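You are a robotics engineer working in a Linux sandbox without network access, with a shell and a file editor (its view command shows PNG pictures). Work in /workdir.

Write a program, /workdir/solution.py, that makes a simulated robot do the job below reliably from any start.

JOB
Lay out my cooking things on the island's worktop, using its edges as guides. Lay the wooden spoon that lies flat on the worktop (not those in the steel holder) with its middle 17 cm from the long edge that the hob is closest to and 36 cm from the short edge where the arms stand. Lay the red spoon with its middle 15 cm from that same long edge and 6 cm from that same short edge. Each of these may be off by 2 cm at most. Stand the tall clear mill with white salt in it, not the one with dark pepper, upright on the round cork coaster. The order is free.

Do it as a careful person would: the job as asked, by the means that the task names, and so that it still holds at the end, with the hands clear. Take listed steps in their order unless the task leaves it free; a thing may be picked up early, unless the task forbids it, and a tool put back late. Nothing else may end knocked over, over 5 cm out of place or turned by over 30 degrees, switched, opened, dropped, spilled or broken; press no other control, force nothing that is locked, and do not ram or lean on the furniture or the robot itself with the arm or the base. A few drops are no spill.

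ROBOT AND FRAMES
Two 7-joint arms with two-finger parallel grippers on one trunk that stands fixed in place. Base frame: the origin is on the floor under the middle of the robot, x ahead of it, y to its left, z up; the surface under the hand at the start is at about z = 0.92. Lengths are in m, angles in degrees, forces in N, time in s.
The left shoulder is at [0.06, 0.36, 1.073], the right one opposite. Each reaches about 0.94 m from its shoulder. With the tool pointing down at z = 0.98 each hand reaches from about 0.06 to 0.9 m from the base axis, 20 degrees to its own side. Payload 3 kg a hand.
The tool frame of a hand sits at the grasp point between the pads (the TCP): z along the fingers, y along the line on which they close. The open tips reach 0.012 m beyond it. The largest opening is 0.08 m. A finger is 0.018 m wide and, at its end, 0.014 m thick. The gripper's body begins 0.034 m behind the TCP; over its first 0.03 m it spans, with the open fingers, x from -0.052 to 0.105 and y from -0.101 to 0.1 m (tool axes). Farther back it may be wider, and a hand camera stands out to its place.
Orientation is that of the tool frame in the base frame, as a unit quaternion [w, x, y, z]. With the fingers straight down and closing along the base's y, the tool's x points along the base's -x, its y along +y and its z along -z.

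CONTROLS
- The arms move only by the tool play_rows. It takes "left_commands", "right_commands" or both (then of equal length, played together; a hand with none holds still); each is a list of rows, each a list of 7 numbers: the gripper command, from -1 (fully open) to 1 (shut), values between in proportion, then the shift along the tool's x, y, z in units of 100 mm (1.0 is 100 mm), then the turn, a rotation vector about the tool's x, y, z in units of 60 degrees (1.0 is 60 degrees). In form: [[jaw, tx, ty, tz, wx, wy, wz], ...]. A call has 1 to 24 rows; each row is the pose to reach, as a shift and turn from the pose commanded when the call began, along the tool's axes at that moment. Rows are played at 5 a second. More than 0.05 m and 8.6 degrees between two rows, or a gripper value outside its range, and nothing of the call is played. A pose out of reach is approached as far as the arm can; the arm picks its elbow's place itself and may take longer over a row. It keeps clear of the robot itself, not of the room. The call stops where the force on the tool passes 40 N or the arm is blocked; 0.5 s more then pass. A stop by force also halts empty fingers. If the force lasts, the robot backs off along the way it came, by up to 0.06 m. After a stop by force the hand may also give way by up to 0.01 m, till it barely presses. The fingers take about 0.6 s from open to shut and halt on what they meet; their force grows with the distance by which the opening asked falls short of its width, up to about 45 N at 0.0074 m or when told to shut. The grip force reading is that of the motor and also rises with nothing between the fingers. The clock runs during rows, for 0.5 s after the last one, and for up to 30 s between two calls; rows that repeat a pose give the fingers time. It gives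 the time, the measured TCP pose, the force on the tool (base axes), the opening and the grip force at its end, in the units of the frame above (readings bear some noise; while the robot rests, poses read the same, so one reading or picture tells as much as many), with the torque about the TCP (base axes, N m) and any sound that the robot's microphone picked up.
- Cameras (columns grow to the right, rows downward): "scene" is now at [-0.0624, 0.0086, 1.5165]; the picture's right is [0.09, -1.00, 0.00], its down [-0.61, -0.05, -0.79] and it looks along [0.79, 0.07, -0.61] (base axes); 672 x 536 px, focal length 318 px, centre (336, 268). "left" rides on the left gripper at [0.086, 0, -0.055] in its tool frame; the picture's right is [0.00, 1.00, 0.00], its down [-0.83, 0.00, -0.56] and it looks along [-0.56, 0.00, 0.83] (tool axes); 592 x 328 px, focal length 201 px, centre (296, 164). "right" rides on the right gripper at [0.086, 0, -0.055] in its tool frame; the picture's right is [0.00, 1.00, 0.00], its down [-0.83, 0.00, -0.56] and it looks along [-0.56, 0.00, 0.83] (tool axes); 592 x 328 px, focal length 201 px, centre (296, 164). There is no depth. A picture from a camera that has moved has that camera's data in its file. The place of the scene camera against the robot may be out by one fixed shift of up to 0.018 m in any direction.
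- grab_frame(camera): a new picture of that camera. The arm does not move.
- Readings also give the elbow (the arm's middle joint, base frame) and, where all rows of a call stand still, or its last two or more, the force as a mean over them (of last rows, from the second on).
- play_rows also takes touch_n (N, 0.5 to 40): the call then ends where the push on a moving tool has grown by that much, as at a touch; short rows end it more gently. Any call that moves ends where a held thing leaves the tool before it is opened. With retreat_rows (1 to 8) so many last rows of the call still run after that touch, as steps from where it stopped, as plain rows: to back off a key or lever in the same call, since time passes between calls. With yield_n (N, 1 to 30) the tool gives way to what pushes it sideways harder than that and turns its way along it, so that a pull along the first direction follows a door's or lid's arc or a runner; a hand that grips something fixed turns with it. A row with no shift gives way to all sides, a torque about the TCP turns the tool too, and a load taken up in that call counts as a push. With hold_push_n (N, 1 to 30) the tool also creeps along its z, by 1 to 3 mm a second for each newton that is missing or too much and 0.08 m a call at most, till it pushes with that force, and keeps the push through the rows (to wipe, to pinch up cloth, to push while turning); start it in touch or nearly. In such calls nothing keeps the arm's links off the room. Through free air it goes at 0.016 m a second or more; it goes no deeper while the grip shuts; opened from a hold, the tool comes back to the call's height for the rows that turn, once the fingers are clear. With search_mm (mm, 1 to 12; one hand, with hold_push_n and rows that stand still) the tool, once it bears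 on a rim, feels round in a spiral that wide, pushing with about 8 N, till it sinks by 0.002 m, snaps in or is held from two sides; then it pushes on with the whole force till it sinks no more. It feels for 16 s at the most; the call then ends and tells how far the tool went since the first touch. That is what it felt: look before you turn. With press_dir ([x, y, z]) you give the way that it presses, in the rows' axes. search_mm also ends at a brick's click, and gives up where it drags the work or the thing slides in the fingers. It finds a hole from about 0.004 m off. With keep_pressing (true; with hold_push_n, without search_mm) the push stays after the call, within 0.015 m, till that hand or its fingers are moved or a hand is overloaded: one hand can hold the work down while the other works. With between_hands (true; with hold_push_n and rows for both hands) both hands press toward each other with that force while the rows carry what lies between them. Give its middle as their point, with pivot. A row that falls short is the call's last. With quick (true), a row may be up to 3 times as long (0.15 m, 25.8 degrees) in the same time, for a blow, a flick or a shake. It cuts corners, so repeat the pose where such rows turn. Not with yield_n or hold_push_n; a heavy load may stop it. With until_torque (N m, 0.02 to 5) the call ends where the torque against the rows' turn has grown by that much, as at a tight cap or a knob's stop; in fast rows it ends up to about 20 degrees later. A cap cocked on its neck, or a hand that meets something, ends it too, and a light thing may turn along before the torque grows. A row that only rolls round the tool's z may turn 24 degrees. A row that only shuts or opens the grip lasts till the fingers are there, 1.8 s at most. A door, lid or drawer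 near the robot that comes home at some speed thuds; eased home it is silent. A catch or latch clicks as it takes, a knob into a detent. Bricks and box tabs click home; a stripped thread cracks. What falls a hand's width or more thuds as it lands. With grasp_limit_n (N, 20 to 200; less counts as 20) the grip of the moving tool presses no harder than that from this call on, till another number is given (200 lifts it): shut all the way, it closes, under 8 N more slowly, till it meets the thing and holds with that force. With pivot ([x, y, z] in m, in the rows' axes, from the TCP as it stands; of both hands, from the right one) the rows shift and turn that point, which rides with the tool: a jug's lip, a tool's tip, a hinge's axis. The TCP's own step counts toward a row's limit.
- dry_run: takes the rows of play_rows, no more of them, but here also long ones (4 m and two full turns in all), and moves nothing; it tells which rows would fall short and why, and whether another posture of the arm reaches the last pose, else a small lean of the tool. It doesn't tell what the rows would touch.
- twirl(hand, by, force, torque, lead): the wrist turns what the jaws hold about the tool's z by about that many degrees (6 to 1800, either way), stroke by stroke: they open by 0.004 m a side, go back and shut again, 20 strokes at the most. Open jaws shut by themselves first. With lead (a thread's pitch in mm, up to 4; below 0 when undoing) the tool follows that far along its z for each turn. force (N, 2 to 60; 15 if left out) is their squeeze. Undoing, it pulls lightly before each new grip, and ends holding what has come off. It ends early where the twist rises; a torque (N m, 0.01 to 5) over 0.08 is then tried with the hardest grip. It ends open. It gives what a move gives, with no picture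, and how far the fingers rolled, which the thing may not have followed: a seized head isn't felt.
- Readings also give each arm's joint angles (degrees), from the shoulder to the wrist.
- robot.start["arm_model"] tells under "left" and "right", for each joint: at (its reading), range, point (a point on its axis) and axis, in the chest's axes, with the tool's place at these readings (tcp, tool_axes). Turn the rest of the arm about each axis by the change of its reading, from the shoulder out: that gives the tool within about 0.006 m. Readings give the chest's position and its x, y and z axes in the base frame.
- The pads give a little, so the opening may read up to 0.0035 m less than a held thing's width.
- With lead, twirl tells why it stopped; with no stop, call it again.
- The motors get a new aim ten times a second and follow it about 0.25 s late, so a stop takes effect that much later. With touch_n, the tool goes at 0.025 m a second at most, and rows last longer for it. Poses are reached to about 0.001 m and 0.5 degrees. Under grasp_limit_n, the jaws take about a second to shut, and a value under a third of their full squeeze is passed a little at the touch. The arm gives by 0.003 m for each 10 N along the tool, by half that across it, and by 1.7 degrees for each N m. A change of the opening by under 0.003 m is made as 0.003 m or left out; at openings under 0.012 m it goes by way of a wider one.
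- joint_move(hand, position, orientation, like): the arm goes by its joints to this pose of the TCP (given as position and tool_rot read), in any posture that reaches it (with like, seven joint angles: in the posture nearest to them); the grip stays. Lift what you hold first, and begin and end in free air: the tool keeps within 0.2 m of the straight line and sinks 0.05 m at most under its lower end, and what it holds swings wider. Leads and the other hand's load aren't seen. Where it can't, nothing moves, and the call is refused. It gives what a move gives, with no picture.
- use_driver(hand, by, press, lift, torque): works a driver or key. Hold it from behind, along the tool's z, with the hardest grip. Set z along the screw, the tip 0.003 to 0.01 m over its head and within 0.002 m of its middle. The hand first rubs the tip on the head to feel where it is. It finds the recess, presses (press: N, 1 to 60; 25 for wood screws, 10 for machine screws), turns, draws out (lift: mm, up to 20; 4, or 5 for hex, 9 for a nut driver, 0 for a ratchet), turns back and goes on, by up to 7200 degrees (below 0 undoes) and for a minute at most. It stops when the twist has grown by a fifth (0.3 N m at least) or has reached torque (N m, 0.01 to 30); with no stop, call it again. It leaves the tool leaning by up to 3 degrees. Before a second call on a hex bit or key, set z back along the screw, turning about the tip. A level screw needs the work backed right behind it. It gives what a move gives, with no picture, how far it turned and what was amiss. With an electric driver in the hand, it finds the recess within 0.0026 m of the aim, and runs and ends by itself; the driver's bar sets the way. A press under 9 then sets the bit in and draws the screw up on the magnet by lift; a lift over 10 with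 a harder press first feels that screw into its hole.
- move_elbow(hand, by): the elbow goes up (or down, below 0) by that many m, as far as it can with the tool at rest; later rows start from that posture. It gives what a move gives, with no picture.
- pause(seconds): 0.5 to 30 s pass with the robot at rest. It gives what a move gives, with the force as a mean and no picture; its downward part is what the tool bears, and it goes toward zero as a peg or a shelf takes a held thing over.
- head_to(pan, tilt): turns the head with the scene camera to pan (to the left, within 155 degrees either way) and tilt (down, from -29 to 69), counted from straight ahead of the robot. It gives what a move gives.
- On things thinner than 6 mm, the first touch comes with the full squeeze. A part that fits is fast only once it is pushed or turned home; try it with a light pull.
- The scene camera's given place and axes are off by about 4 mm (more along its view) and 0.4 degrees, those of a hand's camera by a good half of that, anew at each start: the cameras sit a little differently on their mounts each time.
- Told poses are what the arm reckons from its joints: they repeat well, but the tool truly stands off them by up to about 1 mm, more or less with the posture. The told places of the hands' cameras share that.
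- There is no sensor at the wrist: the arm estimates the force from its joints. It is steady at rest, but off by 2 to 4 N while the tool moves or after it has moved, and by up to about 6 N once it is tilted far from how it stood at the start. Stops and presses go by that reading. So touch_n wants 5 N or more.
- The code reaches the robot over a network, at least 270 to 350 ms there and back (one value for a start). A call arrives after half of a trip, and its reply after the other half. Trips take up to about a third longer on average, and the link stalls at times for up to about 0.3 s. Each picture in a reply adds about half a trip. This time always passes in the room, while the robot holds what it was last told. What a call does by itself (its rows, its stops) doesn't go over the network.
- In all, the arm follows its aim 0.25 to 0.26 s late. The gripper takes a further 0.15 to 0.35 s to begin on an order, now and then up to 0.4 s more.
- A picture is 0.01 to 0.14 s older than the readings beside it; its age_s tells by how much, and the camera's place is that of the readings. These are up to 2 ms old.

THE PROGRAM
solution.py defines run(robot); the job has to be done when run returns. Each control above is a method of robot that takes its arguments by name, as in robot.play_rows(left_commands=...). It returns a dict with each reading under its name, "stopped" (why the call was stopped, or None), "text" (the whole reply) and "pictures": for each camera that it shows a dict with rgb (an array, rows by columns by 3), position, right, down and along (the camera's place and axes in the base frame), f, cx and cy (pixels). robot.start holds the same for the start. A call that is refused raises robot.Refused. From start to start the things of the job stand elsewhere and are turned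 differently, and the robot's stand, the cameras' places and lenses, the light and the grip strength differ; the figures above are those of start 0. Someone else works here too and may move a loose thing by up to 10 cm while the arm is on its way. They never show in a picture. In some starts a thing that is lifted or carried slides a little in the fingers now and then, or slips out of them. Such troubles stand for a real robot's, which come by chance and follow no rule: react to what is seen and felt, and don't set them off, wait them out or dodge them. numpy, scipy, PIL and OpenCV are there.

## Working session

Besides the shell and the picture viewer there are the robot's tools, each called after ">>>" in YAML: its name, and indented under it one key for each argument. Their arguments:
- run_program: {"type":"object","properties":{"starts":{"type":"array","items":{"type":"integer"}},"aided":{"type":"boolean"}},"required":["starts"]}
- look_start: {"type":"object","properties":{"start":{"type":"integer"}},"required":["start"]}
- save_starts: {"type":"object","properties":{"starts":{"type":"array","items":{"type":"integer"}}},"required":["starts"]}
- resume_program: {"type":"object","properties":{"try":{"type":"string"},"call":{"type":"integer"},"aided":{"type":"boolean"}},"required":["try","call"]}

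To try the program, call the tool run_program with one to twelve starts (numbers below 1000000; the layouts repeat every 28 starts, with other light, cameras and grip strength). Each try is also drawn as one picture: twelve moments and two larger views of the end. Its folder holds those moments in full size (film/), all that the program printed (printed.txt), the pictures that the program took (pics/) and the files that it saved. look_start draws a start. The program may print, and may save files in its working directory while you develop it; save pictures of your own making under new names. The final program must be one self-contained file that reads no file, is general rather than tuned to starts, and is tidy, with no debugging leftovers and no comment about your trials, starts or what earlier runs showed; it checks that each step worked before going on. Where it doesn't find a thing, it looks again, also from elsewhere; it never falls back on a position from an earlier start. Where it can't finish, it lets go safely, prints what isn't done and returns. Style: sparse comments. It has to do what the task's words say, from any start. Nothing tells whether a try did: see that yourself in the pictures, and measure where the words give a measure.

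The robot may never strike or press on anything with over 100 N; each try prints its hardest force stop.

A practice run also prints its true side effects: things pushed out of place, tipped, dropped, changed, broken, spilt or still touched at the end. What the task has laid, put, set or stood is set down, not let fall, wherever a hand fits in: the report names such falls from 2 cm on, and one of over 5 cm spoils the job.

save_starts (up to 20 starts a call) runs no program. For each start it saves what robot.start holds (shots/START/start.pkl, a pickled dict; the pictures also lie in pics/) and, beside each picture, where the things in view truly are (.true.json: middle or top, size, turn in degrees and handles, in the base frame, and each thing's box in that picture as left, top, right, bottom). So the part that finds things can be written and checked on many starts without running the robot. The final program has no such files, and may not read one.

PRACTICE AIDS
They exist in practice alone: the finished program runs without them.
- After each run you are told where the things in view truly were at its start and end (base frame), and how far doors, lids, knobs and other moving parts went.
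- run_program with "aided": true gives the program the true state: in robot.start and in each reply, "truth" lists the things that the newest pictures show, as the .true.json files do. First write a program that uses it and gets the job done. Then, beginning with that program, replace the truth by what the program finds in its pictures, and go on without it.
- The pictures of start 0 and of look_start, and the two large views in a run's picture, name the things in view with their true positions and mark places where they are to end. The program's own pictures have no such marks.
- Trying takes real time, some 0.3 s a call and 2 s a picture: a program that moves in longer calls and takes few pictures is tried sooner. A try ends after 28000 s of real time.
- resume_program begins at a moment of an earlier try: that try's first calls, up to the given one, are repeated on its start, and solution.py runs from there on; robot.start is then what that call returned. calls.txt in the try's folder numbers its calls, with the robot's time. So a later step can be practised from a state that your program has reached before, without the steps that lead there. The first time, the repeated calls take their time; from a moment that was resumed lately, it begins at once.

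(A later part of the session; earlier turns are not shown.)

```bash
cd /workdir && sed -n 940,1470p solution.py
```

```text
        for view in views:
            place = None if world.coaster is None else fit_coaster(view, world.coaster)
            place = find_coaster(view, world) if place is None else place
            if place is not None and not (places and np.linalg.norm(place - places[0]) > 0.025):
                sight = unit(place - view.eye[:2])
                places.append(place)
                weights.append(np.eye(2) - 0.9 * np.outer(sight, sight))
        if len(places) > 1:
            world.coaster = np.linalg.solve(sum(weights), sum(w @ place for w, place in zip(weights, places)))
        elif places and (world.coaster is None or np.linalg.norm(places[0] - world.coaster) > 0.012):
            world.coaster = places[0]
        return bool(places)

    def watch_coaster(self):
        """Post the left camera where it sees the coaster and what is brought to it."""
        world = self.world
        for from_short in (0.15, 0.35, 0.15):
            spot = world.by_edges(0.65, from_short) if world.coaster is None else world.coaster
            target = at_height(spot, TOP + 0.09)
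            self.rig.left.go(*(camera_pose(target + offset, target, UP)
                               for offset in ([0.03, 0.35, 0.26], [0.1, 0.35, 0.28], [-0.06, 0.4, 0.3])))
            if not self.spot_coaster([self.look("left"), self.look("scene")]):
                world.coaster = None
            elif np.linalg.norm(world.coaster - spot) < 0.04:
                return
        if world.coaster is None:
            raise Trouble("the coaster is not to be seen")


# ---------------------------------------------------------------- the spoons

SPOON_OPENING, SPOON_LIFT = 0.032, 0.03
SPOON_TOLERANCES, SPOON_TURNS = (0.008, 0.013), 10


def spoon_points(name, place):
    """Points along a spoon, handle first, and half its width at each."""
    reach = np.linspace(-0.5, 0.5, 24) * (SPOONS[name][0] - 0.02)
    points = place[..., None, :2] + reach[:, None] * heading(place[..., 2])[..., None, :]
    return points, np.where(reach > reach[-1] - 0.075, BOWL_R, 0.008)


def handle_pose(place, offset, lean, flip, depth):
    """The tool pose whose tips pass the handle's axis by depth; lean tips the hand about the spoon."""
    along = at_height(heading(place[..., 2]), 0.0)
    rot = rotation(lean[..., None] * along) @ frame(np.broadcast_to(-UP, along.shape), flip[..., None] * along)
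    handle = at_height(place[..., :2], TOP + 0.007) + offset[..., None] * along
    return handle + (depth - TIP)[..., None] * rot[..., 2], rot


def raised(pose, by):
    return pose[0] + by * UP, pose[1]


class Spoons:
    def __init__(self, rig, scout):
        self.arm, self.world, self.scout = rig.left, rig.world, scout

    def goal(self, name, from_long=None, from_short=None):
        """The place asked for, or another one, lying along the short edge."""
        middle = self.world.by_edges(from_long or SPOONS[name][1], from_short or SPOONS[name][2])
        x, y = self.world.inward[1]
        along = np.arctan2(x, -y)
        now = self.world.spoons[name][2]
        return np.array([*middle, now + (along - now + np.pi / 2) % np.pi - np.pi / 2])

    def miss(self, name):
        if name not in self.world.spoons:
            return np.inf
        return np.linalg.norm(self.world.spoons[name][:2] - self.goal(name)[:2])

    def room(self, name, points):
        """From points on the worktop to the flat things other than this spoon."""
        room = np.full(points.shape[:-1], 1.0)
        if self.world.coaster is not None:
            room = np.linalg.norm(points - self.world.coaster, axis=-1) - COASTER_R
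        for other, place in self.world.spoons.items():
            if other != name:
                centres, widths = spoon_points(other, place)
                room = np.minimum(room, (np.linalg.norm(points[..., None, :] - centres, axis=-1) - widths).min(-1))
        return room

    def is_free(self, name, place):
        points, widths = spoon_points(name, place)
        return (self.room(name, points) - widths).min() > 0.012 and self.room(name, place[:2]) > 0.05

    def next_move(self, names):
        """A spoon whose place is free, or else one to put aside first."""
        for name in names:
            if self.is_free(name, self.goal(name)):
                return name, self.goal(name)
        for name in names + [other for other in self.world.spoons if other not in names]:
            for from_short in (0.21, 0.17, 0.25):
                aside = self.goal(name, 0.22, from_short)
                if self.is_free(name, aside) and np.linalg.norm(aside[:2] - self.world.spoons[name][:2]) > 0.05:
                    return name, aside
        raise Trouble("no free place for a spoon")

    def plan(self, name, goal):
        """Choose where to take the handle, how to lean the hand, the way to carry, and the arm's posture."""
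        arm, world, start = self.arm, self.world, self.world.spoons[name]
        leans = np.radians([0, 5, 9, 14]) * (-1 if np.sin(start[2]) > 0 else 1)
        ways = np.array(list(itertools.product((0.02, 0.045, -0.01, -0.04), leans, leans, (1, -1), (0, 1))))
        offset, lean_from, lean_to, flip, detour = ways.T
        depth = 0.0058 - (SPOON_OPENING / 2 + 0.006) * np.abs(np.sin(lean_from))
        via = (start + goal) / 2
        via = np.where(detour[:, None] > 0, [*world.by_edges(0.25, 0.2), via[2]], via)
        places = [np.broadcast_to(place, via.shape) for place in (start, via, goal)]
        take, middle, put = (handle_pose(place, offset, lean, flip, depth)
                             for place, lean in zip(places, (lean_from, lean_to, lean_to)))
        keys = [raised(take, 0.09), take, *(raised(pose, SPOON_LIFT) for pose in (take, middle, put)), put]
        cost = 15 * np.abs(offset - 0.02) + 8 * np.abs(lean_from) + 3 * np.abs(lean_to) + 0.5 * (detour + (flip < 0))
        for position, rot in (take, put):
            fingers = position[:, None, :2] + np.array([[-1], [1]]) * (SPOON_OPENING + FINGER) / 2 * rot[:, None, :2, 1]
            cost += 20 * ramp(self.room(name, fingers).min(-1), 0.018, 0.004)
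            body = grid((-0.03, -0.1), (0.031, 0.101), 0.02).reshape(-1, 2)
            body = position[:, None] + at_height(body, -0.034) @ rot.swapaxes(-1, -2)
            cost += 40 * ramp(world.distance(body).min(-1), 0.007, -0.005)
        passed = np.concatenate([between(a, b, 6)[:, 1:] for a, b in zip(places, places[1:])], 1)
        points, widths = spoon_points(name, passed)
        cost += 20 * ramp((world.distance(at_height(points, TOP + 0.02)) - widths).min((-1, -2)), 0.012, -0.01)

        pick = np.repeat(np.argsort(cost)[:60], 8)[arm.rig.rng.permutation(480)]
        keys = [(position[pick], rot[pick]) for position, rot in keys]
        q, ok = arm.postures(*keys[0], len(pick))
        postures, miss = arm.model.follow(q, *legs(keys, (2, 1, 4, 4, 1)))
        gap = np.minimum(world.clearance(arm.model, postures, "worktop").min(-1), world.clearance(arm.model, q))
        ok &= (miss < 0.002) & (gap > 0.005)
        if not ok.any():
            raise Trouble(f"no room to take the {name} spoon")
        cost = cost[pick] + 0.3 * tightness(gap) + arm.model.strain(postures).max(-1)
        best = np.argmin(np.where(ok, cost + 0.5 * np.linalg.norm(q - arm.q, axis=-1), np.inf))
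        i = pick[best]
        return q[best], via[i], (offset[i], lean_from[i], lean_to[i], flip[i], depth[i])

    def sight(self, name):
        """Look at the spoon from the hand as it stands; gives how far it is from where it was thought to be."""
        place = find_spoon(self.scout.look("left"), name, self.world, 0.45)
        if place is None:
            raise Trouble(f"the {name} spoon is not where it was")
        old = self.world.spoons[name]
        change = place - old
        change[2] = (change[2] + np.pi) % (2 * np.pi) - np.pi
        along = heading(old[2]) * (change[:2] @ heading(old[2]))
        if np.linalg.norm(along) < 0.012:  # from so near, the ends are seen badly
            change[:2] -= along
        self.world.spoons[name] = old + change
        return np.linalg.norm(change[:2]) + 0.1 * abs(change[2])

    def carry(self, name, goal):
        arm = self.arm
        for _ in range(3):
            q, via, (offset, lean_from, lean_to, flip, depth) = self.plan(name, goal)
            arm.go_to_posture(q[None], np.zeros(1))
            if self.sight(name) > 0.02:
                continue
            arm.jaw = 1 - SPOON_OPENING / 0.04
            arm.move(raised(handle_pose(self.world.spoons[name], offset, lean_from, flip, depth), 0.035), step=0.015)
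            if self.sight(name) < 0.02:
                break
            arm.shift(0.06 * UP)
        else:
            raise Trouble(f"the {name} spoon does not stay in its place")

        take = handle_pose(self.world.spoons[name], offset, lean_from, flip, depth)
        arm.move(raised(take, 0.02))
        arm.line(take, step=0.004, touch_n=8)
        if arm.pose[0][2] > take[0][2] + 0.004:
            raise Trouble(f"the fingers met something over the {name} spoon")
        arm.grip(0.0)
        self.check_hold(name)
        arm.move(raised(take, SPOON_LIFT), step=0.01)
        self.check_hold(name)
        way = (raised(handle_pose(place, offset, lean_to, flip, depth), SPOON_LIFT) for place in (via, goal))
        arm.move(*way, step=0.02)
        self.check_hold(name)
        put = handle_pose(goal, offset - self.slide(name, goal), lean_to, flip, depth)
        arm.move(raised(put, SPOON_LIFT), raised(put, SPOON_LIFT / 2), step=0.01)
        arm.line(raised(put, -0.002), step=0.003, touch_n=7)
        self.let_go()

    def slide(self, name, place):
        """How far toward its bowl the held spoon is seen to hang from where it should."""
        slides = np.arange(-0.06, 0.06, 0.002)
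        places = place + at_height(np.outer(slides, heading(place[2])), 0.0)
        score, _ = spoon_score(self.scout.look("left"), name, places, 0.005, SPOON_LIFT)
        best = score.argmax()
        sure = score[best] > 0.6 and score[best] > score[np.abs(slides) < 0.009].max() + 0.05
        return slides[best] * sure

    def check_hold(self, name):
        if not 0.006 < self.arm.width < 0.02:
            raise Trouble(f"the {name} spoon is not in the fingers")

    def let_go(self):
        """Set down what may still be held, open and rise."""
        arm = self.arm
        height = arm.pose[0][2] - TOP - TIP
        if height > 0.1:
            return
        if arm.jaw > 0.9 and arm.width > 0.004 and height > 0.008:
            arm.shift(-height * UP, step=0.003, touch_n=7)
        arm.shift(0.001 * UP)
        arm.grip(max(SPOON_OPENING, min(arm.width + 0.015, 0.08)))
        arm.shift(0.09 * UP, step=0.02)
        arm.grip(0.08, rows=1)

    def lay_out(self):
        """Move spoons till both are seen in their places; gives those that are not."""
        wrong = list(SPOONS)
        for turn, tolerance in enumerate(np.linspace(*SPOON_TOLERANCES, SPOON_TURNS), 1):
            try:
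                self.scout.flat_things()
                wrong = [name for name in SPOONS if self.miss(name) > tolerance]
                movable = [name for name in wrong if name in self.world.spoons]
                if not movable or turn == SPOON_TURNS:
                    break
                self.carry(*self.next_move(movable))
            except Trouble as trouble:
                print("Trouble:", trouble)
                self.let_go()
        return wrong


# ---------------------------------------------------------------- the mill

MILL_LIFT, MILL_AHEAD = 0.02, 0.003
GRIP_HEIGHTS, CAP_HEIGHT = (0.17, 0.295), 0.33
STANDOFFS = (0.17, 0.10, 0.05)


def side_pose(xy, z, yaw, standoff=0.0, pitch=0.0):
    """The hand beside an upright axis, that far short of gripping it."""
    return at_height(xy - (standoff + MILL_AHEAD) * heading(yaw), z), level_frame(yaw) @ rotation([0, pitch, 0])


def yaw_of(rot):
    return np.arctan2(rot[1, 2], rot[0, 2])


class Mill:
    def __init__(self, rig, scout):
        self.arm, self.world, self.scout, self.rng = rig.right, rig.world, scout, rig.rng
        self.hold = None  # how far above its foot the mill is held, and its tilt in the fingers

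    def way_keys(self, way, place, z, yaw, pitch):
        """Poses of a carry: away from the mill's place, past the holder, up to the coaster, and back off it."""
        coaster = self.world.coaster
        out, out_heading, out_turn, mid_x, mid_y, mid_turn, end_yaw, end_bend = np.moveaxis(way, -1, 0)
        first = place + out[..., None] * heading(out_heading)
        last = coaster - 0.09 * heading(end_yaw + end_bend)
        middle = (first + last) / 2 + np.stack([mid_x, mid_y], -1)
        spots = (place, first, middle, last, coaster, coaster - 0.09 * heading(end_yaw))
        yaws = (yaw, yaw + out_turn, (yaw + out_turn + end_yaw) / 2 + mid_turn, end_yaw, end_yaw, end_yaw)
        return [side_pose(np.broadcast_to(xy, first.shape), z + MILL_LIFT, np.broadcast_to(a, out.shape), pitch=pitch)
                for xy, a in zip(spots, yaws)]

    def room(self, places):
        """The gap round the mill at these places; it counts double, as the mill's shape is well known."""
        column = at_height(places[..., None, :] + np.zeros((8, 1)), TOP + np.linspace(0.02, MILL_H, 8))
        return 2 * (self.world.distance(column, with_mill=False).min(-1) - MILL_R)

    def best_ways(self, q, place, z, yaw, pitch, count, rounds):
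        """For each grip, the cheapest carry found and its cost."""
        model, world = self.arm.model, self.world
        scale = min(1.0, np.linalg.norm(place - world.coaster) / 0.4) ** 2
        spread = np.array([0.05 * scale, 0.6, 0.2, 0.05 * scale, 0.09 * scale, 0.25, 0.3, 0.4])
        best = np.tile([0.09 * scale, -2.0, 0.0, 0.0, -0.08 * scale, 0.0, 1.4, 0.0], (len(q), 1))
        at_first = np.minimum(world.clearance(model, q, "mill"), self.room(place))
        least = np.minimum(0.003, at_first - 0.005)[:, None]
        for shrink in 0.6 ** np.arange(rounds):
            ways = best[:, None] + shrink * spread * self.rng.normal(size=(len(q), count, 8))
            ways[:, 0] = best
            positions, rots = legs(self.way_keys(ways, place, z[:, None], yaw[:, None], pitch), (5, 7, 7, 2, 2))
            postures, miss = model.follow(np.repeat(q[:, None], count, 1), positions, rots)
            gap = world.clearance(model, postures, "mill")
            gap[..., :-2] = np.minimum(gap[..., :-2], self.room(positions[..., :-2, :2]))
            edge = world.from_edges(positions[..., :-5, :2]).min((-1, -2))
            burden = tightness(gap) + model.strain(postures)
            cost = (burden.max(-1) + 4 * burden.mean(-1) + 1000 * (gap.min(-1) < least)
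                    + 5000 * np.maximum(miss - 0.0005, 0) + 100 * np.maximum(0.05 - edge, 0)
                    + 0.5 * np.linalg.norm(np.diff(postures, axis=-2), axis=-1).sum(-1)
                    + 3 * np.linalg.norm(np.diff(positions, axis=-2), axis=-1).sum(-1))
            best = ways[np.arange(len(q)), cost.argmin(-1)]
        return best, cost.min(-1)

    def plan(self):
        """The grip's height and heading, the bend of the way in, and the posture where that begins."""
        arm, model, world, rng, count = self.arm, self.arm.model, self.world, self.rng, 1200
        z, yaw = TOP + rng.uniform(*GRIP_HEIGHTS, count), np.radians(rng.uniform(-15, 115, count))
        q, ok = arm.postures(*side_pose(world.mill, z, yaw), count, 35)
        for spread in (1.0, 0.5, None):
            spare = 0.089 * (q[:, 3] - STRAIGHT_ELBOW) ** 2  # how much farther the arm could stretch
            cost = (tightness(world.clearance(model, q, "mill")) + model.strain(q)
                    + 12 * np.abs(z - TOP - 0.215) + 6 * ramp(spare, 0.01, 0.0))
            keep = np.flatnonzero(ok)[np.argsort(cost[ok])[:60]]
            if not len(keep):
                raise Trouble("the salt mill is out of reach")
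            if spread:
                keep = rng.choice(keep, count)
                z = np.clip(z[keep] + rng.normal(0, 0.015 * spread, count), *np.add(GRIP_HEIGHTS, TOP))
                yaw = yaw[keep] + rng.normal(0, 0.1 * spread, count)
                q = q[keep] + rng.normal(0, 0.2 * spread, (count, 7))
                q, miss = model.solve(q, *side_pose(world.mill, z, yaw), 12)
                ok = miss < 0.001
        keep, bend = np.repeat(keep, 5), np.tile([0, 0.3, -0.3, 0.6, -0.6], len(keep))
        z, yaw, q, cost = z[keep], yaw[keep], q[keep], cost[keep] + np.abs(bend)
        keys = [side_pose(world.mill, z, yaw)] + self.way_in(z, yaw, bend)[::-1]
        postures, miss = model.follow(q, *legs(keys, (3, 2, 2)))
        gap = np.minimum(world.clearance(model, postures, "mill").min(-1), world.clearance(model, postures[:, -1]))
        cost += tightness(gap) + model.strain(postures).max(-1) + 1000 * (miss > 0.002) + 1000 * (gap < 0.003)
        keep = np.arange(0, len(cost), 5) + cost.reshape(-1, 5).argmin(-1)
        keep = keep[np.argsort(cost[keep])[:12]]
        cost = cost[keep] + self.best_ways(q[keep], world.mill, z[keep], yaw[keep], 0.0, 16, 3)[1]
        if cost.min() > 900:
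            raise NoRoom("no room to take the salt mill")
        best = keep[cost.argmin()]
        return z[best], yaw[best], bend[best], postures[best, -1]

    def way_in(self, z, yaw, bend):
        """The places from which the hand looks at the mill as it comes near."""
        near, rot = side_pose(self.world.mill, z, yaw, STANDOFFS[-1])
        return [(near - at_height((d - STANDOFFS[-1]) * heading(yaw + bend), 0.0), rot) for d in STANDOFFS]

    def approach(self):
        """Bring the open hand up to the mill, looking on the way; gives the pose of the grip."""
        arm = self.arm
        for _ in range(3):
            z, yaw, bend, q = self.plan()
            arm.go_to_posture(q[None], np.zeros(1))
            for stage in range(len(STANDOFFS)):
                if stage:
                    arm.move(self.way_in(z, yaw, bend)[stage], step=0.012)
                if not self.scout.mill_in_place():
                    break
            else:
                return side_pose(self.world.mill, z, yaw)
            self.back_off(0.05 * stage)
            self.scout.find_mill()
        raise Trouble("the salt mill does not stay in its place")

    def back_off(self, distance):
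        """Draw the hand back, by the way that has the most room."""
        arm = self.arm
        position, rot = arm.pose
        yaw = yaw_of(rot) + np.array([0, 0.3, -0.3, 0.6, -0.6])
        rots = np.broadcast_to(rot, (5, 3, 3))
        clear = position - at_height(min(distance, 0.05) * heading(yaw[[0] * 5]), 0.0)
        keys = [(np.broadcast_to(position, (5, 3)), rots), (clear, rots),
                (clear - at_height(max(distance - 0.05, 0) * heading(yaw), 0.0), rots)]
        postures, miss = arm.model.follow(np.tile(arm.q, (5, 1)), *legs(keys, (2, 3)))
        cost = tightness(self.world.clearance(arm.model, postures, "mill")).sum(-1) + 1000 * miss
        best = np.argmin(cost + np.abs(yaw - yaw[0]))
        arm.line(*((p[best], rot) for p, _ in keys[1:]), step=0.012)

    def take(self):
        arm = self.arm
        grip = self.approach()
        arm.line((grip[0] - 0.04 * grip[1][:, 2], grip[1]), grip, step=0.008)
        if np.linalg.norm(arm.pose[0] - grip[0]) > 0.006:
            self.back_off(0.13)
            raise Trouble("the hand did not get to the salt mill")
        self.hold = (arm.pose[0][2] - TOP, 0.0)
        arm.grip(0.0, rows=4)
        self.check_width()
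        inward = 0.008 * unit(arm.model.shoulder - grip[0])
        arm.move(raised((arm.pose[0] + inward, grip[1]), MILL_LIFT), step=0.005)

    def check_width(self):
        if not 0.04 < self.arm.width < 0.062:
            raise Trouble("the salt mill is not in the fingers")

    def see_hold(self):
        """See how the mill sits in the fingers; gives its foot and the views."""
        self.check_width()
        position, rot = self.arm.pose
        views = self.scout.look_round()

        def place(x):
            axis = rotation(x[..., 1:2] * rot[:, 1]) @ rot[:, 0]
            return position + (MILL_AHEAD + x[..., 2:3]) * rot[:, 2] + x[..., 3:] * rot[:, 1] - x[..., :1] * axis, axis

        def score(x, rim):
            foot, axis = place(x)
            doubt = 1000 * (x[..., 2:] ** 2).sum(-1) + 0.5 * np.abs(x[..., 1] - self.hold[1])
            return sum(salt_score(view, foot, rim, axis) for view in views) - doubt

        guesses = grid((0, -0.4), (0.05, 0.4), 0.01).reshape(-1, 2) + [self.hold[0], 0]
        guesses = np.pad(guesses, ((0, 0), (0, 2)))
        fit = guesses[score(guesses, 0.01).argmax()]
        for rim in (0.006, 0.003):
            fit = climb(lambda x: score(x, rim), fit, [0.004, 0.02, 0.003, 0.003])
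        if score(fit, 0.006) < 0.6:
            fit = np.array([*self.hold, 0, 0])
        elif abs(fit[0] - self.hold[0]) > 0.006 or abs(fit[1] - self.hold[1]) > 0.05:
            self.hold = (fit[0], fit[1] * (abs(fit[1]) > 0.03))
        return place(fit)[0], views

    def held_at(self, xy, foot_height):
        """The pose in which the held mill is upright with its foot at this place."""
        return side_pose(xy, TOP + foot_height + self.hold[0], yaw_of(self.arm.pose[1]), pitch=-self.hold[1])

    def under_hand(self):
        position, rot = self.arm.pose
        return position[:2] + MILL_AHEAD * heading(yaw_of(rot))

    def stretches(self):
        """A carry from here to just before the coaster, cut into short parts."""
        arm, place = self.arm, self.under_hand()
        z, yaw, pitch = np.array([TOP + self.hold[0]]), np.array([yaw_of(arm.pose[1])]), -self.hold[1]
        ways, cost = self.best_ways(arm.q[None], place, z, yaw, pitch, 80, 5)
        if cost[0] > 900:
            raise NoRoom("no free way to the coaster")
        keys = self.way_keys(ways[0], place, z[0], yaw[0], pitch)[:4]
        counts = [1 + int(np.linalg.norm(b[0] - a[0]) / 0.13) for a, b in zip(keys, keys[1:])]
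        return list(zip(*legs(keys, counts)))

    def bring(self):
        """Carry the mill low till it hangs upright over the coaster, looking at both after each stretch."""
        arm, world, way, tries = self.arm, self.world, [], 0
        for _ in range(40):
            hold, coaster = self.hold, world.coaster
            foot, views = self.see_hold()
            for view in views:
                view.hide_post(foot[:2], MILL_R + 0.004, 0.01, MILL_H)
            self.scout.spot_coaster(views[:2])
            off = world.coaster - foot[:2]
            if self.hold[0] > CAP_HEIGHT - 0.008 and np.linalg.norm(off) > 0.13:
                raise Trouble("the salt mill has slid down to its cap")
            if self.hold != hold:
                upright = self.held_at(self.under_hand(), MILL_LIFT)
                arm.move((upright[0], arm.pose[1]), upright, step=0.005, turn=2.0)
                way = []
                continue
            if np.linalg.norm(world.coaster - coaster) > 0.02:
                way = []
            if not way and np.linalg.norm(off) > 0.12:
                way = self.stretches()
            if way:
                if not arm.line(way[0], step=0.012, turn=2.0, touch_n=7):
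                    way.pop(0)
            elif np.linalg.norm(off) < 0.004 + 0.002 * tries:
                return
            else:
                arm.line(self.held_at(self.under_hand() + off, MILL_LIFT), step=0.008, touch_n=7)
                tries += 1
        raise Trouble("the salt mill did not get to the coaster")

    def set_down(self, level):
        """Stand the held mill on what is under it."""
        arm = self.arm
        self.world.mill = self.under_hand()
        down = self.held_at(self.world.mill, level)
        for _ in range(3):
            touched = arm.line(raised(down, -0.018), step=0.0015, turn=1.0, touch_n=6)
            if not touched or arm.pose[0][2] < down[0][2] + 0.004:
                break

    def let_go(self):
        if self.hold is not None:
            self.arm.grip(0.08, rows=4)
            self.back_off(0.13)
        self.hold = None

    def stands_on_coaster(self):
        world = self.world
        views = self.scout.look_round()
        place, scores = find_post(views, salt_score, world.coaster - 0.12, world.coaster + 0.12, COASTER_H)
        if np.sort(scores)[-2] < 0.3:
            return False
        world.mill = place
        for view in views:
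            view.hide_post(place, MILL_R + 0.004, 0, MILL_H)
        return self.scout.spot_coaster(views) and np.linalg.norm(place - world.coaster) < 0.014

    def give_up_hold(self):
        """Stand the mill where it is, but not on the coaster's rim, and let go."""
        if self.hold is not None and self.arm.width > 0.04:
            place, level = self.under_hand(), 0.0
            if np.linalg.norm(place - self.world.coaster) < COASTER_R + MILL_R + 0.01:
                place, level = self.world.coaster, COASTER_H
            self.arm.line(self.held_at(place, level + 0.01), step=0.005, turn=2.0, touch_n=8)
            self.set_down(level)
        self.let_go()

    def put_on_coaster(self):
        """Move the mill till it is seen to stand on the coaster; gives whether it does."""
        world, scout, cramped = self.world, self.scout, False
        for attempt in range(5):
            try:
                if attempt or not (scout.mill_views and scout.mill_in_place()):
                    scout.find_mill()
                if cramped:
                    scout.look_over_holder(0.45 * (-1) ** attempt)
                scout.watch_coaster()
                if np.linalg.norm(world.mill - world.coaster) < COASTER_R and self.stands_on_coaster():
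                    return True
                self.take()
                self.bring()
                self.set_down(COASTER_H)
                self.let_go()
                if self.stands_on_coaster():
                    return True
            except Trouble as trouble:
                print("Trouble:", trouble)
                cramped = isinstance(trouble, NoRoom)
                self.give_up_hold()
        return False


# ---------------------------------------------------------------- the job

def run(robot):
    rig = Rig(robot, World())
    scout = Scout(rig)
    spoons, mill = Spoons(rig, scout), Mill(rig, scout)
    wrong, mill_done = list(SPOONS), False
    try:
        scout.survey()
        wrong = spoons.lay_out()
        mill_done = mill.put_on_coaster()
        # Either step may have disturbed the other's work.
        wrong = spoons.lay_out()
        mill_done = mill_done and (mill.stands_on_coaster() or mill.put_on_coaster())
        rig.right.go((ASIDE["right"], FINGERS_DOWN))
    except Trouble as trouble:
        print("Stopped:", trouble)
    undone = [f"the {name} spoon" for name in wrong] + ["the salt mill"] * (not mill_done)
    print("Not done: " + ", ".join(undone) if undone else "Done.")
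```

>>> run_program:
  starts: [2016,2017,2018,2019,2020,2021,2022,2023,2024,2025,2026,2027]

```text
start 2016: the program ran to its end; ended at 228 s after 130 calls; force stops 0; side effects: none; picture: runs/014_start2016/film.png
truly, at the start (base frame, m): wooden spoon middle [0.526, 0.236, 0.927], turned 90.0 degrees; island far end top [0.5, 0.03, 0.92], turned 90.0 degrees; silicone spoon middle [0.387, 0.013, 0.927], turned 90.0 degrees; salt mill middle [0.88, -0.42, 1.085], turned 158.0 degrees; cork coaster middle [0.394, -0.286, 0.923], turned -91.0 degrees; wooden spoon middle [0.675, -0.258, 1.117], turned -153.0 degrees; wooden spoon middle [0.695, -0.216, 1.104], turned 129.0 degrees; wooden spoon middle [0.692, -0.235, 1.08], turned 131.0 degrees; silicone spatula middle [0.719, -0.213, 1.077], turned 121.0 degrees; utensil holder middle [0.715, -0.245, 1.02], turned 90.0 degrees
truly, at the end (base frame, m): wooden spoon middle [0.657, 0.231, 0.927], turned 90.0 degrees; island far end top [0.5, 0.03, 0.92], turned 90.0 degrees; silicone spoon middle [0.356, 0.254, 0.927], turned 89.0 degrees; salt mill middle [0.394, -0.28, 1.091], turned -141.0 degrees; cork coaster middle [0.394, -0.286, 0.923], turned -91.0 degrees; salt mill top middle [0.394, -0.28, 1.283], turned to -0.2 degrees (shut 0.0, open 360.0)
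truly, parts that move: salt mill top turns from 0 (shut) to 360 (open) degrees: 0 at the start, -0.2 to 0.4 on the way, -0.2 at the end; right front burner knob turns from 0 (shut) to 160 (open) degrees: 0 at the start, 0 to 0 on the way, 0 at the end; pepper mill top turns from 0 (shut) to 360 (open) degrees: 0 at the start, 0 to 0 on the way, 0 at the end
Done.

start 2017: the program ran to its end; ended at 203 s after 106 calls; force stops 0; side effects: none; picture: runs/014_start2017/film.png
truly, at the start (base frame, m): wooden spoon middle [0.338, -0.069, 0.927], turned 90.0 degrees; island far end top [0.5, 0.03, 0.92], turned 90.0 degrees; silicone spoon middle [0.446, 0.08, 0.927], turned 90.0 degrees; salt mill middle [0.968, -0.342, 1.085], turned 62.0 degrees; cork coaster middle [0.5, -0.243, 0.923], turned -150.0 degrees; wooden spoon middle [0.675, -0.258, 1.117], turned -153.0 degrees; wooden spoon middle [0.695, -0.216, 1.104], turned 129.0 degrees; wooden spoon middle [0.692, -0.235, 1.08], turned 131.0 degrees; silicone spatula middle [0.719, -0.213, 1.077], turned 121.0 degrees; utensil holder middle [0.715, -0.245, 1.02], turned 90.0 degrees; salt mill top middle [0.968, -0.342, 1.277], turned to -0.0 degrees (shut 0.0, open 360.0)
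truly, at the end (base frame, m): wooden spoon middle [0.656, 0.23, 0.927], turned 90.0 degrees; island far end top [0.5, 0.03, 0.92], turned 90.0 degrees; silicone spoon middle [0.358, 0.25, 0.927], turned 90.0 degrees; salt mill middle [0.5, -0.24, 1.091], turned 111.0 degrees; cork coaster middle [0.5, -0.243, 0.923], turned -150.0 degrees; salt mill top middle [0.5, -0.24, 1.283], turned to -0.2 degrees (shut 0.0, open 360.0)
truly, parts that move: salt mill top turns from 0 (shut) to 360 (open) degrees: -0 at the start, -0.2 to -0 on the way, -0.2 at the end; right front burner knob turns from 0 (shut) to 160 (open) degrees: 0 at the start, 0 to 0 on the way, 0 at the end; pepper mill top turns from 0 (shut) to 360 (open) degrees: 0 at the start, 0 to 0 on the way, 0 at the end
Done.

start 2018: the program ran to its end; ended at 220 s after 123 calls; force stops 0; side effects: none; picture: runs/014_start2018/film.png
truly, at the start (base frame, m): wooden spoon middle [0.527, 0.105, 0.927], turned 90.0 degrees; island far end top [0.5, 0.03, 0.92], turned 90.0 degrees; silicone spoon middle [0.688, 0.042, 0.927], turned 90.0 degrees; salt mill middle [0.823, -0.432, 1.085], turned 22.0 degrees; cork coaster middle [0.348, -0.087, 0.923], turned -79.0 degrees; wooden spoon middle [0.675, -0.258, 1.117], turned -153.0 degrees; wooden spoon middle [0.695, -0.216, 1.104], turned 129.0 degrees; wooden spoon middle [0.692, -0.235, 1.08], turned 131.0 degrees; silicone spatula middle [0.719, -0.213, 1.077], turned 121.0 degrees; utensil holder middle [0.715, -0.245, 1.02], turned 90.0 degrees
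truly, at the end (base frame, m): wooden spoon middle [0.661, 0.23, 0.927], turned 90.0 degrees; island far end top [0.5, 0.03, 0.92], turned 90.0 degrees; silicone spoon middle [0.356, 0.248, 0.927], turned 90.0 degrees; salt mill middle [0.345, -0.083, 1.091], turned 80.0 degrees; cork coaster middle [0.348, -0.087, 0.923], turned -79.0 degrees; salt mill top middle [0.345, -0.083, 1.283], turned to -0.1 degrees (shut 0.0, open 360.0)
truly, parts that move: salt mill top turns from 0 (shut) to 360 (open) degrees: 0 at the start, -0.1 to 0 on the way, -0.1 at the end; right front burner knob turns from 0 (shut) to 160 (open) degrees: 0 at the start, 0 to 0 on the way, 0 at the end
Done.

start 2019: the program ran to its end; ended at 185 s after 103 calls; force stops 0; side effects: none; picture: runs/014_start2019/film.png
truly, at the start (base frame, m): wooden spoon middle [0.606, 0.154, 0.927], turned 90.0 degrees; island far end top [0.5, -0.02, 0.92], turned 90.0 degrees; silicone spoon middle [0.537, 0.095, 0.927], turned 90.0 degrees; salt mill middle [0.902, -0.419, 1.085], turned -25.0 degrees; cork coaster middle [0.486, -0.273, 0.923], turned 170.0 degrees; wooden spoon middle [0.675, -0.308, 1.117], turned -153.0 degrees; wooden spoon middle [0.695, -0.266, 1.104], turned 129.0 degrees; wooden spoon middle [0.692, -0.285, 1.08], turned 131.0 degrees; silicone spatula middle [0.719, -0.263, 1.077], turned 121.0 degrees; utensil holder middle [0.715, -0.295, 1.02], turned 90.0 degrees; right front burner cap middle [0.892, 0.117, 0.949], turned -180.0 degrees
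truly, at the end (base frame, m): wooden spoon middle [0.658, 0.181, 0.927], turned 89.0 degrees; island far end top [0.5, -0.02, 0.92], turned 90.0 degrees; silicone spoon middle [0.355, 0.201, 0.927], turned 90.0 degrees; salt mill middle [0.484, -0.27, 1.091], turned 11.0 degrees; cork coaster middle [0.486, -0.273, 0.923], turned 170.0 degrees; salt mill top middle [0.484, -0.27, 1.283], turned to 0.0 degrees (shut 0.0, open 360.0)
truly, parts that move: salt mill top turns from 0 (shut) to 360 (open) degrees: -0 at the start, -0 to -0 on the way, 0 at the end; right front burner knob turns from 0 (shut) to 160 (open) degrees: 0 at the start, 0 to 0 on the way, 0 at the end; pepper mill top turns from 0 (shut) to 360 (open) degrees: 0 at the start, 0 to 0 on the way, 0 at the end
Done.

start 2020: the program ran to its end; ended at 199 s after 117 calls; force stops 0; side effects: none; picture: runs/014_start2020/film.png
truly, at the start (base frame, m): wooden spoon middle [0.587, 0.264, 0.927], turned 90.0 degrees; island far end top [0.5, 0.03, 0.92], turned 90.0 degrees; silicone spoon middle [0.398, 0.106, 0.927], turned 90.0 degrees; salt mill middle [0.837, -0.43, 1.085], turned 87.0 degrees; cork coaster middle [0.345, -0.192, 0.923], turned -162.0 degrees; wooden spoon middle [0.695, -0.216, 1.104], turned 129.0 degrees; wooden spoon middle [0.675, -0.258, 1.117], turned -153.0 degrees; wooden spoon middle [0.692, -0.235, 1.08], turned 131.0 degrees; silicone spatula middle [0.719, -0.213, 1.077], turned 121.0 degrees; utensil holder middle [0.715, -0.245, 1.02], turned 90.0 degrees; salt mill top middle [0.837, -0.43, 1.277], turned to -0.0 degrees (shut 0.0, open 360.0)
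truly, at the end (base frame, m): wooden spoon middle [0.658, 0.232, 0.927], turned 90.0 degrees; island far end top [0.5, 0.03, 0.92], turned 90.0 degrees; silicone spoon middle [0.355, 0.254, 0.927], turned 90.0 degrees; salt mill middle [0.343, -0.188, 1.091], turned 153.0 degrees; cork coaster middle [0.345, -0.192, 0.923], turned -162.0 degrees; salt mill top middle [0.343, -0.187, 1.283], turned to 0.0 degrees (shut 0.0, open 360.0)
truly, parts that move: salt mill top turns from 0 (shut) to 360 (open) degrees: -0 at the start, -0 to -0 on the way, 0 at the end; right front burner knob turns from 0 (shut) to 160 (open) degrees: 0 at the start, 0 to 0 on the way, 0 at the end; pepper mill top turns from 0 (shut) to 360 (open) degrees: 0 at the start, 0 to 0 on the way, 0 at the end
Done.

start 2021: the program ran to its end; ended at 206 s after 111 calls; force stops 0; side effects: none; picture: runs/014_start2021/film.png
truly, at the start (base frame, m): wooden spoon middle [0.405, 0.06, 0.927], turned 90.0 degrees; island far end top [0.5, 0.03, 0.92], turned 90.0 degrees; silicone spoon middle [0.599, 0.02, 0.927], turned 90.0 degrees; salt mill middle [0.865, -0.225, 1.085], turned 39.0 degrees; cork coaster middle [0.525, -0.228, 0.923], turned 143.0 degrees; wooden spoon middle [0.675, -0.258, 1.117], turned -153.0 degrees; wooden spoon middle [0.695, -0.216, 1.104], turned 129.0 degrees; wooden spoon middle [0.692, -0.235, 1.08], turned 131.0 degrees; silicone spatula middle [0.719, -0.213, 1.077], turned 121.0 degrees; utensil holder middle [0.715, -0.245, 1.02], turned 90.0 degrees
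truly, at the end (base frame, m): wooden spoon middle [0.653, 0.229, 0.927], turned 90.0 degrees; island far end top [0.5, 0.03, 0.92], turned 90.0 degrees; silicone spoon middle [0.354, 0.248, 0.927], turned 90.0 degrees; salt mill middle [0.526, -0.225, 1.091], turned 29.0 degrees; cork coaster middle [0.525, -0.228, 0.923], turned 143.0 degrees; salt mill top middle [0.526, -0.224, 1.283], turned to 0.0 degrees (shut 0.0, open 360.0)
truly, parts that move: salt mill top turns from 0 (shut) to 360 (open) degrees: -0 at the start, -0 to -0 on the way, 0 at the end; pepper mill top turns from 0 (shut) to 360 (open) degrees: 0 at the start, 0 to 0 on the way, 0 at the end
Done.

start 2022: the program ran to its end; ended at 198 s after 104 calls; force stops 0; side effects: none; picture: runs/014_start2022/film.png
truly, at the start (base frame, m): wooden spoon middle [0.351, 0.177, 0.927], turned 90.0 degrees; island far end top [0.5, 0.08, 0.92], turned 90.0 degrees; silicone spoon middle [0.559, 0.203, 0.927], turned 90.0 degrees; salt mill middle [0.953, -0.339, 1.085], turned 1.0 degrees; cork coaster middle [0.44, -0.256, 0.923], turned -136.0 degrees; wooden spoon middle [0.695, -0.166, 1.104], turned 129.0 degrees; wooden spoon middle [0.675, -0.208, 1.117], turned -153.0 degrees; wooden spoon middle [0.692, -0.185, 1.08], turned 131.0 degrees; silicone spatula middle [0.719, -0.163, 1.077], turned 121.0 degrees; utensil holder middle [0.715, -0.195, 1.02], turned 90.0 degrees
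truly, at the end (base frame, m): wooden spoon middle [0.659, 0.279, 0.927], turned 90.0 degrees; island far end top [0.5, 0.08, 0.92], turned 90.0 degrees; silicone spoon middle [0.356, 0.299, 0.927], turned 90.0 degrees; salt mill middle [0.44, -0.254, 1.091], turned 61.0 degrees; cork coaster middle [0.44, -0.256, 0.923], turned -136.0 degrees; salt mill top middle [0.441, -0.254, 1.283], turned to -0.4 degrees (shut 0.0, open 360.0)
truly, parts that move: salt mill top turns from 0 (shut) to 360 (open) degrees: -0 at the start, -0.4 to -0 on the way, -0.4 at the end; right front burner knob turns from 0 (shut) to 160 (open) degrees: 0 at the start, 0 to 0 on the way, 0 at the end; pepper mill top turns from 0 (shut) to 360 (open) degrees: 0 at the start, 0 to 0 on the way, 0 at the end
Done.

start 2023: the program ran to its end; ended at 228 s after 123 calls; force stops 0; side effects: none; picture: runs/014_start2023/film.png
truly, at the start (base frame, m): wooden spoon middle [0.511, 0.034, 0.927], turned 90.0 degrees; island far end top [0.5, 0.13, 0.92], turned 90.0 degrees; silicone spoon middle [0.647, 0.132, 0.927], turned 90.0 degrees; salt mill middle [0.998, -0.313, 1.085], turned -111.0 degrees; cork coaster middle [0.375, -0.195, 0.923], turned -124.0 degrees; wooden spoon middle [0.675, -0.158, 1.117], turned -153.0 degrees; wooden spoon middle [0.695, -0.116, 1.104], turned 129.0 degrees; wooden spoon middle [0.692, -0.135, 1.08], turned 131.0 degrees; silicone spatula middle [0.719, -0.113, 1.077], turned 121.0 degrees; utensil holder middle [0.715, -0.145, 1.02], turned 90.0 degrees
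truly, at the end (base frame, m): wooden spoon middle [0.657, 0.327, 0.927], turned 89.0 degrees; island far end top [0.5, 0.13, 0.92], turned 90.0 degrees; silicone spoon middle [0.353, 0.349, 0.927], turned 90.0 degrees; salt mill middle [0.375, -0.194, 1.091], turned 7.0 degrees; cork coaster middle [0.375, -0.195, 0.923], turned -124.0 degrees
truly, parts that move: salt mill top turns from 0 (shut) to 360 (open) degrees: -0 at the start, -0 to 1 on the way, 1 at the end; right front burner knob turns from 0 (shut) to 160 (open) degrees: 0 at the start, 0 to 0 on the way, 0 at the end; pepper mill top turns from 0 (shut) to 360 (open) degrees: 0 at the start, 0 to 0 on the way, 0 at the end
Done.

start 2024: the program ran to its end; ended at 200 s after 106 calls; force stops 0; side effects: none; picture: runs/014_start2024/film.png
truly, at the start (base frame, m): wooden spoon middle [0.59, -0.011, 0.927], turned 90.0 degrees; island far end top [0.55, 0.03, 0.92], turned 90.0 degrees; silicone spoon middle [0.369, -0.044, 0.927], turned 90.0 degrees; salt mill middle [0.935, -0.29, 1.085], turned -129.0 degrees; cork coaster middle [0.498, -0.278, 0.923], turned 105.0 degrees; wooden spoon middle [0.725, -0.258, 1.117], turned -153.0 degrees; wooden spoon middle [0.745, -0.216, 1.104], turned 129.0 degrees; wooden spoon middle [0.742, -0.235, 1.08], turned 131.0 degrees; silicone spatula middle [0.769, -0.213, 1.077], turned 121.0 degrees; utensil holder middle [0.765, -0.245, 1.02], turned 90.0 degrees
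truly, at the end (base frame, m): wooden spoon middle [0.706, 0.229, 0.927], turned 90.0 degrees; island far end top [0.55, 0.03, 0.92], turned 90.0 degrees; silicone spoon middle [0.405, 0.25, 0.927], turned 90.0 degrees; salt mill middle [0.499, -0.274, 1.091], turned -80.0 degrees; cork coaster middle [0.498, -0.278, 0.923], turned 105.0 degrees; salt mill top middle [0.499, -0.274, 1.283], turned to -0.5 degrees (shut 0.0, open 360.0)
truly, parts that move: salt mill top turns from 0 (shut) to 360 (open) degrees: -0 at the start, -0.5 to -0 on the way, -0.5 at the end; right front burner knob turns from 0 (shut) to 160 (open) degrees: 0 at the start, 0 to 0 on the way, 0 at the end; pepper mill top turns from 0 (shut) to 360 (open) degrees: 0 at the start, 0 to 0 on the way, 0 at the end
Done.

start 2025: the program ran to its end; ended at 196 s after 107 calls; force stops 0; side effects: none; picture: runs/014_start2025/film.png
truly, at the start (base frame, m): wooden spoon middle [0.683, 0.21, 0.927], turned 90.0 degrees; island far end top [0.55, 0.08, 0.92], turned 90.0 degrees; silicone spoon middle [0.535, 0.053, 0.927], turned 90.0 degrees; salt mill middle [0.916, -0.232, 1.085], turned -158.0 degrees; cork coaster middle [0.549, -0.243, 0.923], turned 32.0 degrees; wooden spoon middle [0.725, -0.208, 1.117], turned -153.0 degrees; wooden spoon middle [0.745, -0.166, 1.104], turned 129.0 degrees; wooden spoon middle [0.742, -0.185, 1.08], turned 131.0 degrees; silicone spatula middle [0.769, -0.163, 1.077], turned 121.0 degrees; utensil holder middle [0.765, -0.195, 1.02], turned 90.0 degrees
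truly, at the end (base frame, m): wooden spoon middle [0.709, 0.28, 0.927], turned 90.0 degrees; island far end top [0.55, 0.08, 0.92], turned 90.0 degrees; silicone spoon middle [0.405, 0.3, 0.927], turned 89.0 degrees; salt mill middle [0.551, -0.241, 1.091], turned -120.0 degrees; cork coaster middle [0.549, -0.243, 0.923], turned 32.0 degrees
truly, parts that move: salt mill top turns from 0 (shut) to 360 (open) degrees: -0 at the start, -0 to 0.4 on the way, 0.4 at the end; right front burner knob turns from 0 (shut) to 160 (open) degrees: 0 at the start, 0 to 0 on the way, 0 at the end; pepper mill top turns from 0 (shut) to 360 (open) degrees: 0 at the start, 0 to 0 on the way, 0 at the end
Done.

start 2026: the program ran to its end; ended at 215 s after 115 calls; force stops 0; side effects: none; picture: runs/014_start2026/film.png
truly, at the start (base frame, m): wooden spoon middle [0.324, 0.189, 0.927], turned 90.0 degrees; island far end top [0.5, 0.03, 0.92], turned 90.0 degrees; silicone spoon middle [0.406, -0.048, 0.927], turned 90.0 degrees; salt mill middle [0.709, -0.357, 1.085], turned -71.0 degrees; cork coaster middle [0.43, -0.278, 0.923], turned 125.0 degrees; wooden spoon middle [0.695, -0.216, 1.104], turned 129.0 degrees; wooden spoon middle [0.675, -0.258, 1.117], turned -153.0 degrees; wooden spoon middle [0.692, -0.235, 1.08], turned 131.0 degrees; silicone spatula middle [0.719, -0.213, 1.077], turned 121.0 degrees; salt mill top middle [0.709, -0.357, 1.277], turned to -0.0 degrees (shut 0.0, open 360.0); utensil holder middle [0.715, -0.245, 1.02], turned 90.0 degrees; right front burner cap middle [0.892, 0.167, 0.949], turned -180.0 degrees; right hob grate middle [0.892, 0.052, 0.949], turned -180.0 degrees
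truly, at the end (base frame, m): wooden spoon middle [0.653, 0.232, 0.927], turned 90.0 degrees; island far end top [0.5, 0.03, 0.92], turned 90.0 degrees; silicone spoon middle [0.356, 0.256, 0.927], turned 90.0 degrees; salt mill middle [0.428, -0.273, 1.091], turned -57.0 degrees; cork coaster middle [0.43, -0.278, 0.923], turned 125.0 degrees; salt mill top middle [0.428, -0.273, 1.283], turned to -0.4 degrees (shut 0.0, open 360.0)
truly, parts that move: salt mill top turns from 0 (shut) to 360 (open) degrees: -0 at the start, -0.4 to -0 on the way, -0.4 at the end; right front burner knob turns from 0 (shut) to 160 (open) degrees: 0 at the start, 0 to 0 on the way, 0 at the end
Done.

start 2027: the program ran to its end; ended at 231 s after 125 calls; force stops 0; side effects: none; picture: runs/014_start2027/film.png
truly, at the start (base frame, m): wooden spoon middle [0.404, 0.088, 0.927], turned 90.0 degrees; island far end top [0.5, 0.03, 0.92], turned 90.0 degrees; silicone spoon middle [0.643, 0.076, 0.927], turned 90.0 degrees; salt mill middle [0.972, -0.242, 1.085], turned -159.0 degrees; cork coaster middle [0.505, -0.224, 0.923], turned -150.0 degrees; wooden spoon middle [0.695, -0.216, 1.104], turned 129.0 degrees; wooden spoon middle [0.675, -0.258, 1.117], turned -153.0 degrees; wooden spoon middle [0.692, -0.235, 1.08], turned 131.0 degrees; silicone spatula middle [0.719, -0.213, 1.077], turned 121.0 degrees; utensil holder middle [0.715, -0.245, 1.02], turned 90.0 degrees; right back burner cap middle [0.892, -0.058, 0.949], turned -180.0 degrees
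truly, at the end (base frame, m): wooden spoon middle [0.654, 0.232, 0.927], turned 90.0 degrees; island far end top [0.5, 0.03, 0.92], turned 90.0 degrees; silicone spoon middle [0.356, 0.25, 0.927], turned 90.0 degrees; salt mill middle [0.504, -0.224, 1.091], turned -119.0 degrees; cork coaster middle [0.505, -0.224, 0.923], turned -150.0 degrees; salt mill top middle [0.504, -0.224, 1.283], turned to 0.1 degrees (shut 0.0, open 360.0)
truly, parts that move: salt mill top turns from 0 (shut) to 360 (open) degrees: -0 at the start, -0 to 0.1 on the way, 0.1 at the end; right front burner knob turns from 0 (shut) to 160 (open) degrees: 0 at the start, 0 to 0 on the way, 0 at the end; pepper mill top turns from 0 (shut) to 360 (open) degrees: 0 at the start, 0 to 0 on the way, 0 at the end
Done.
```

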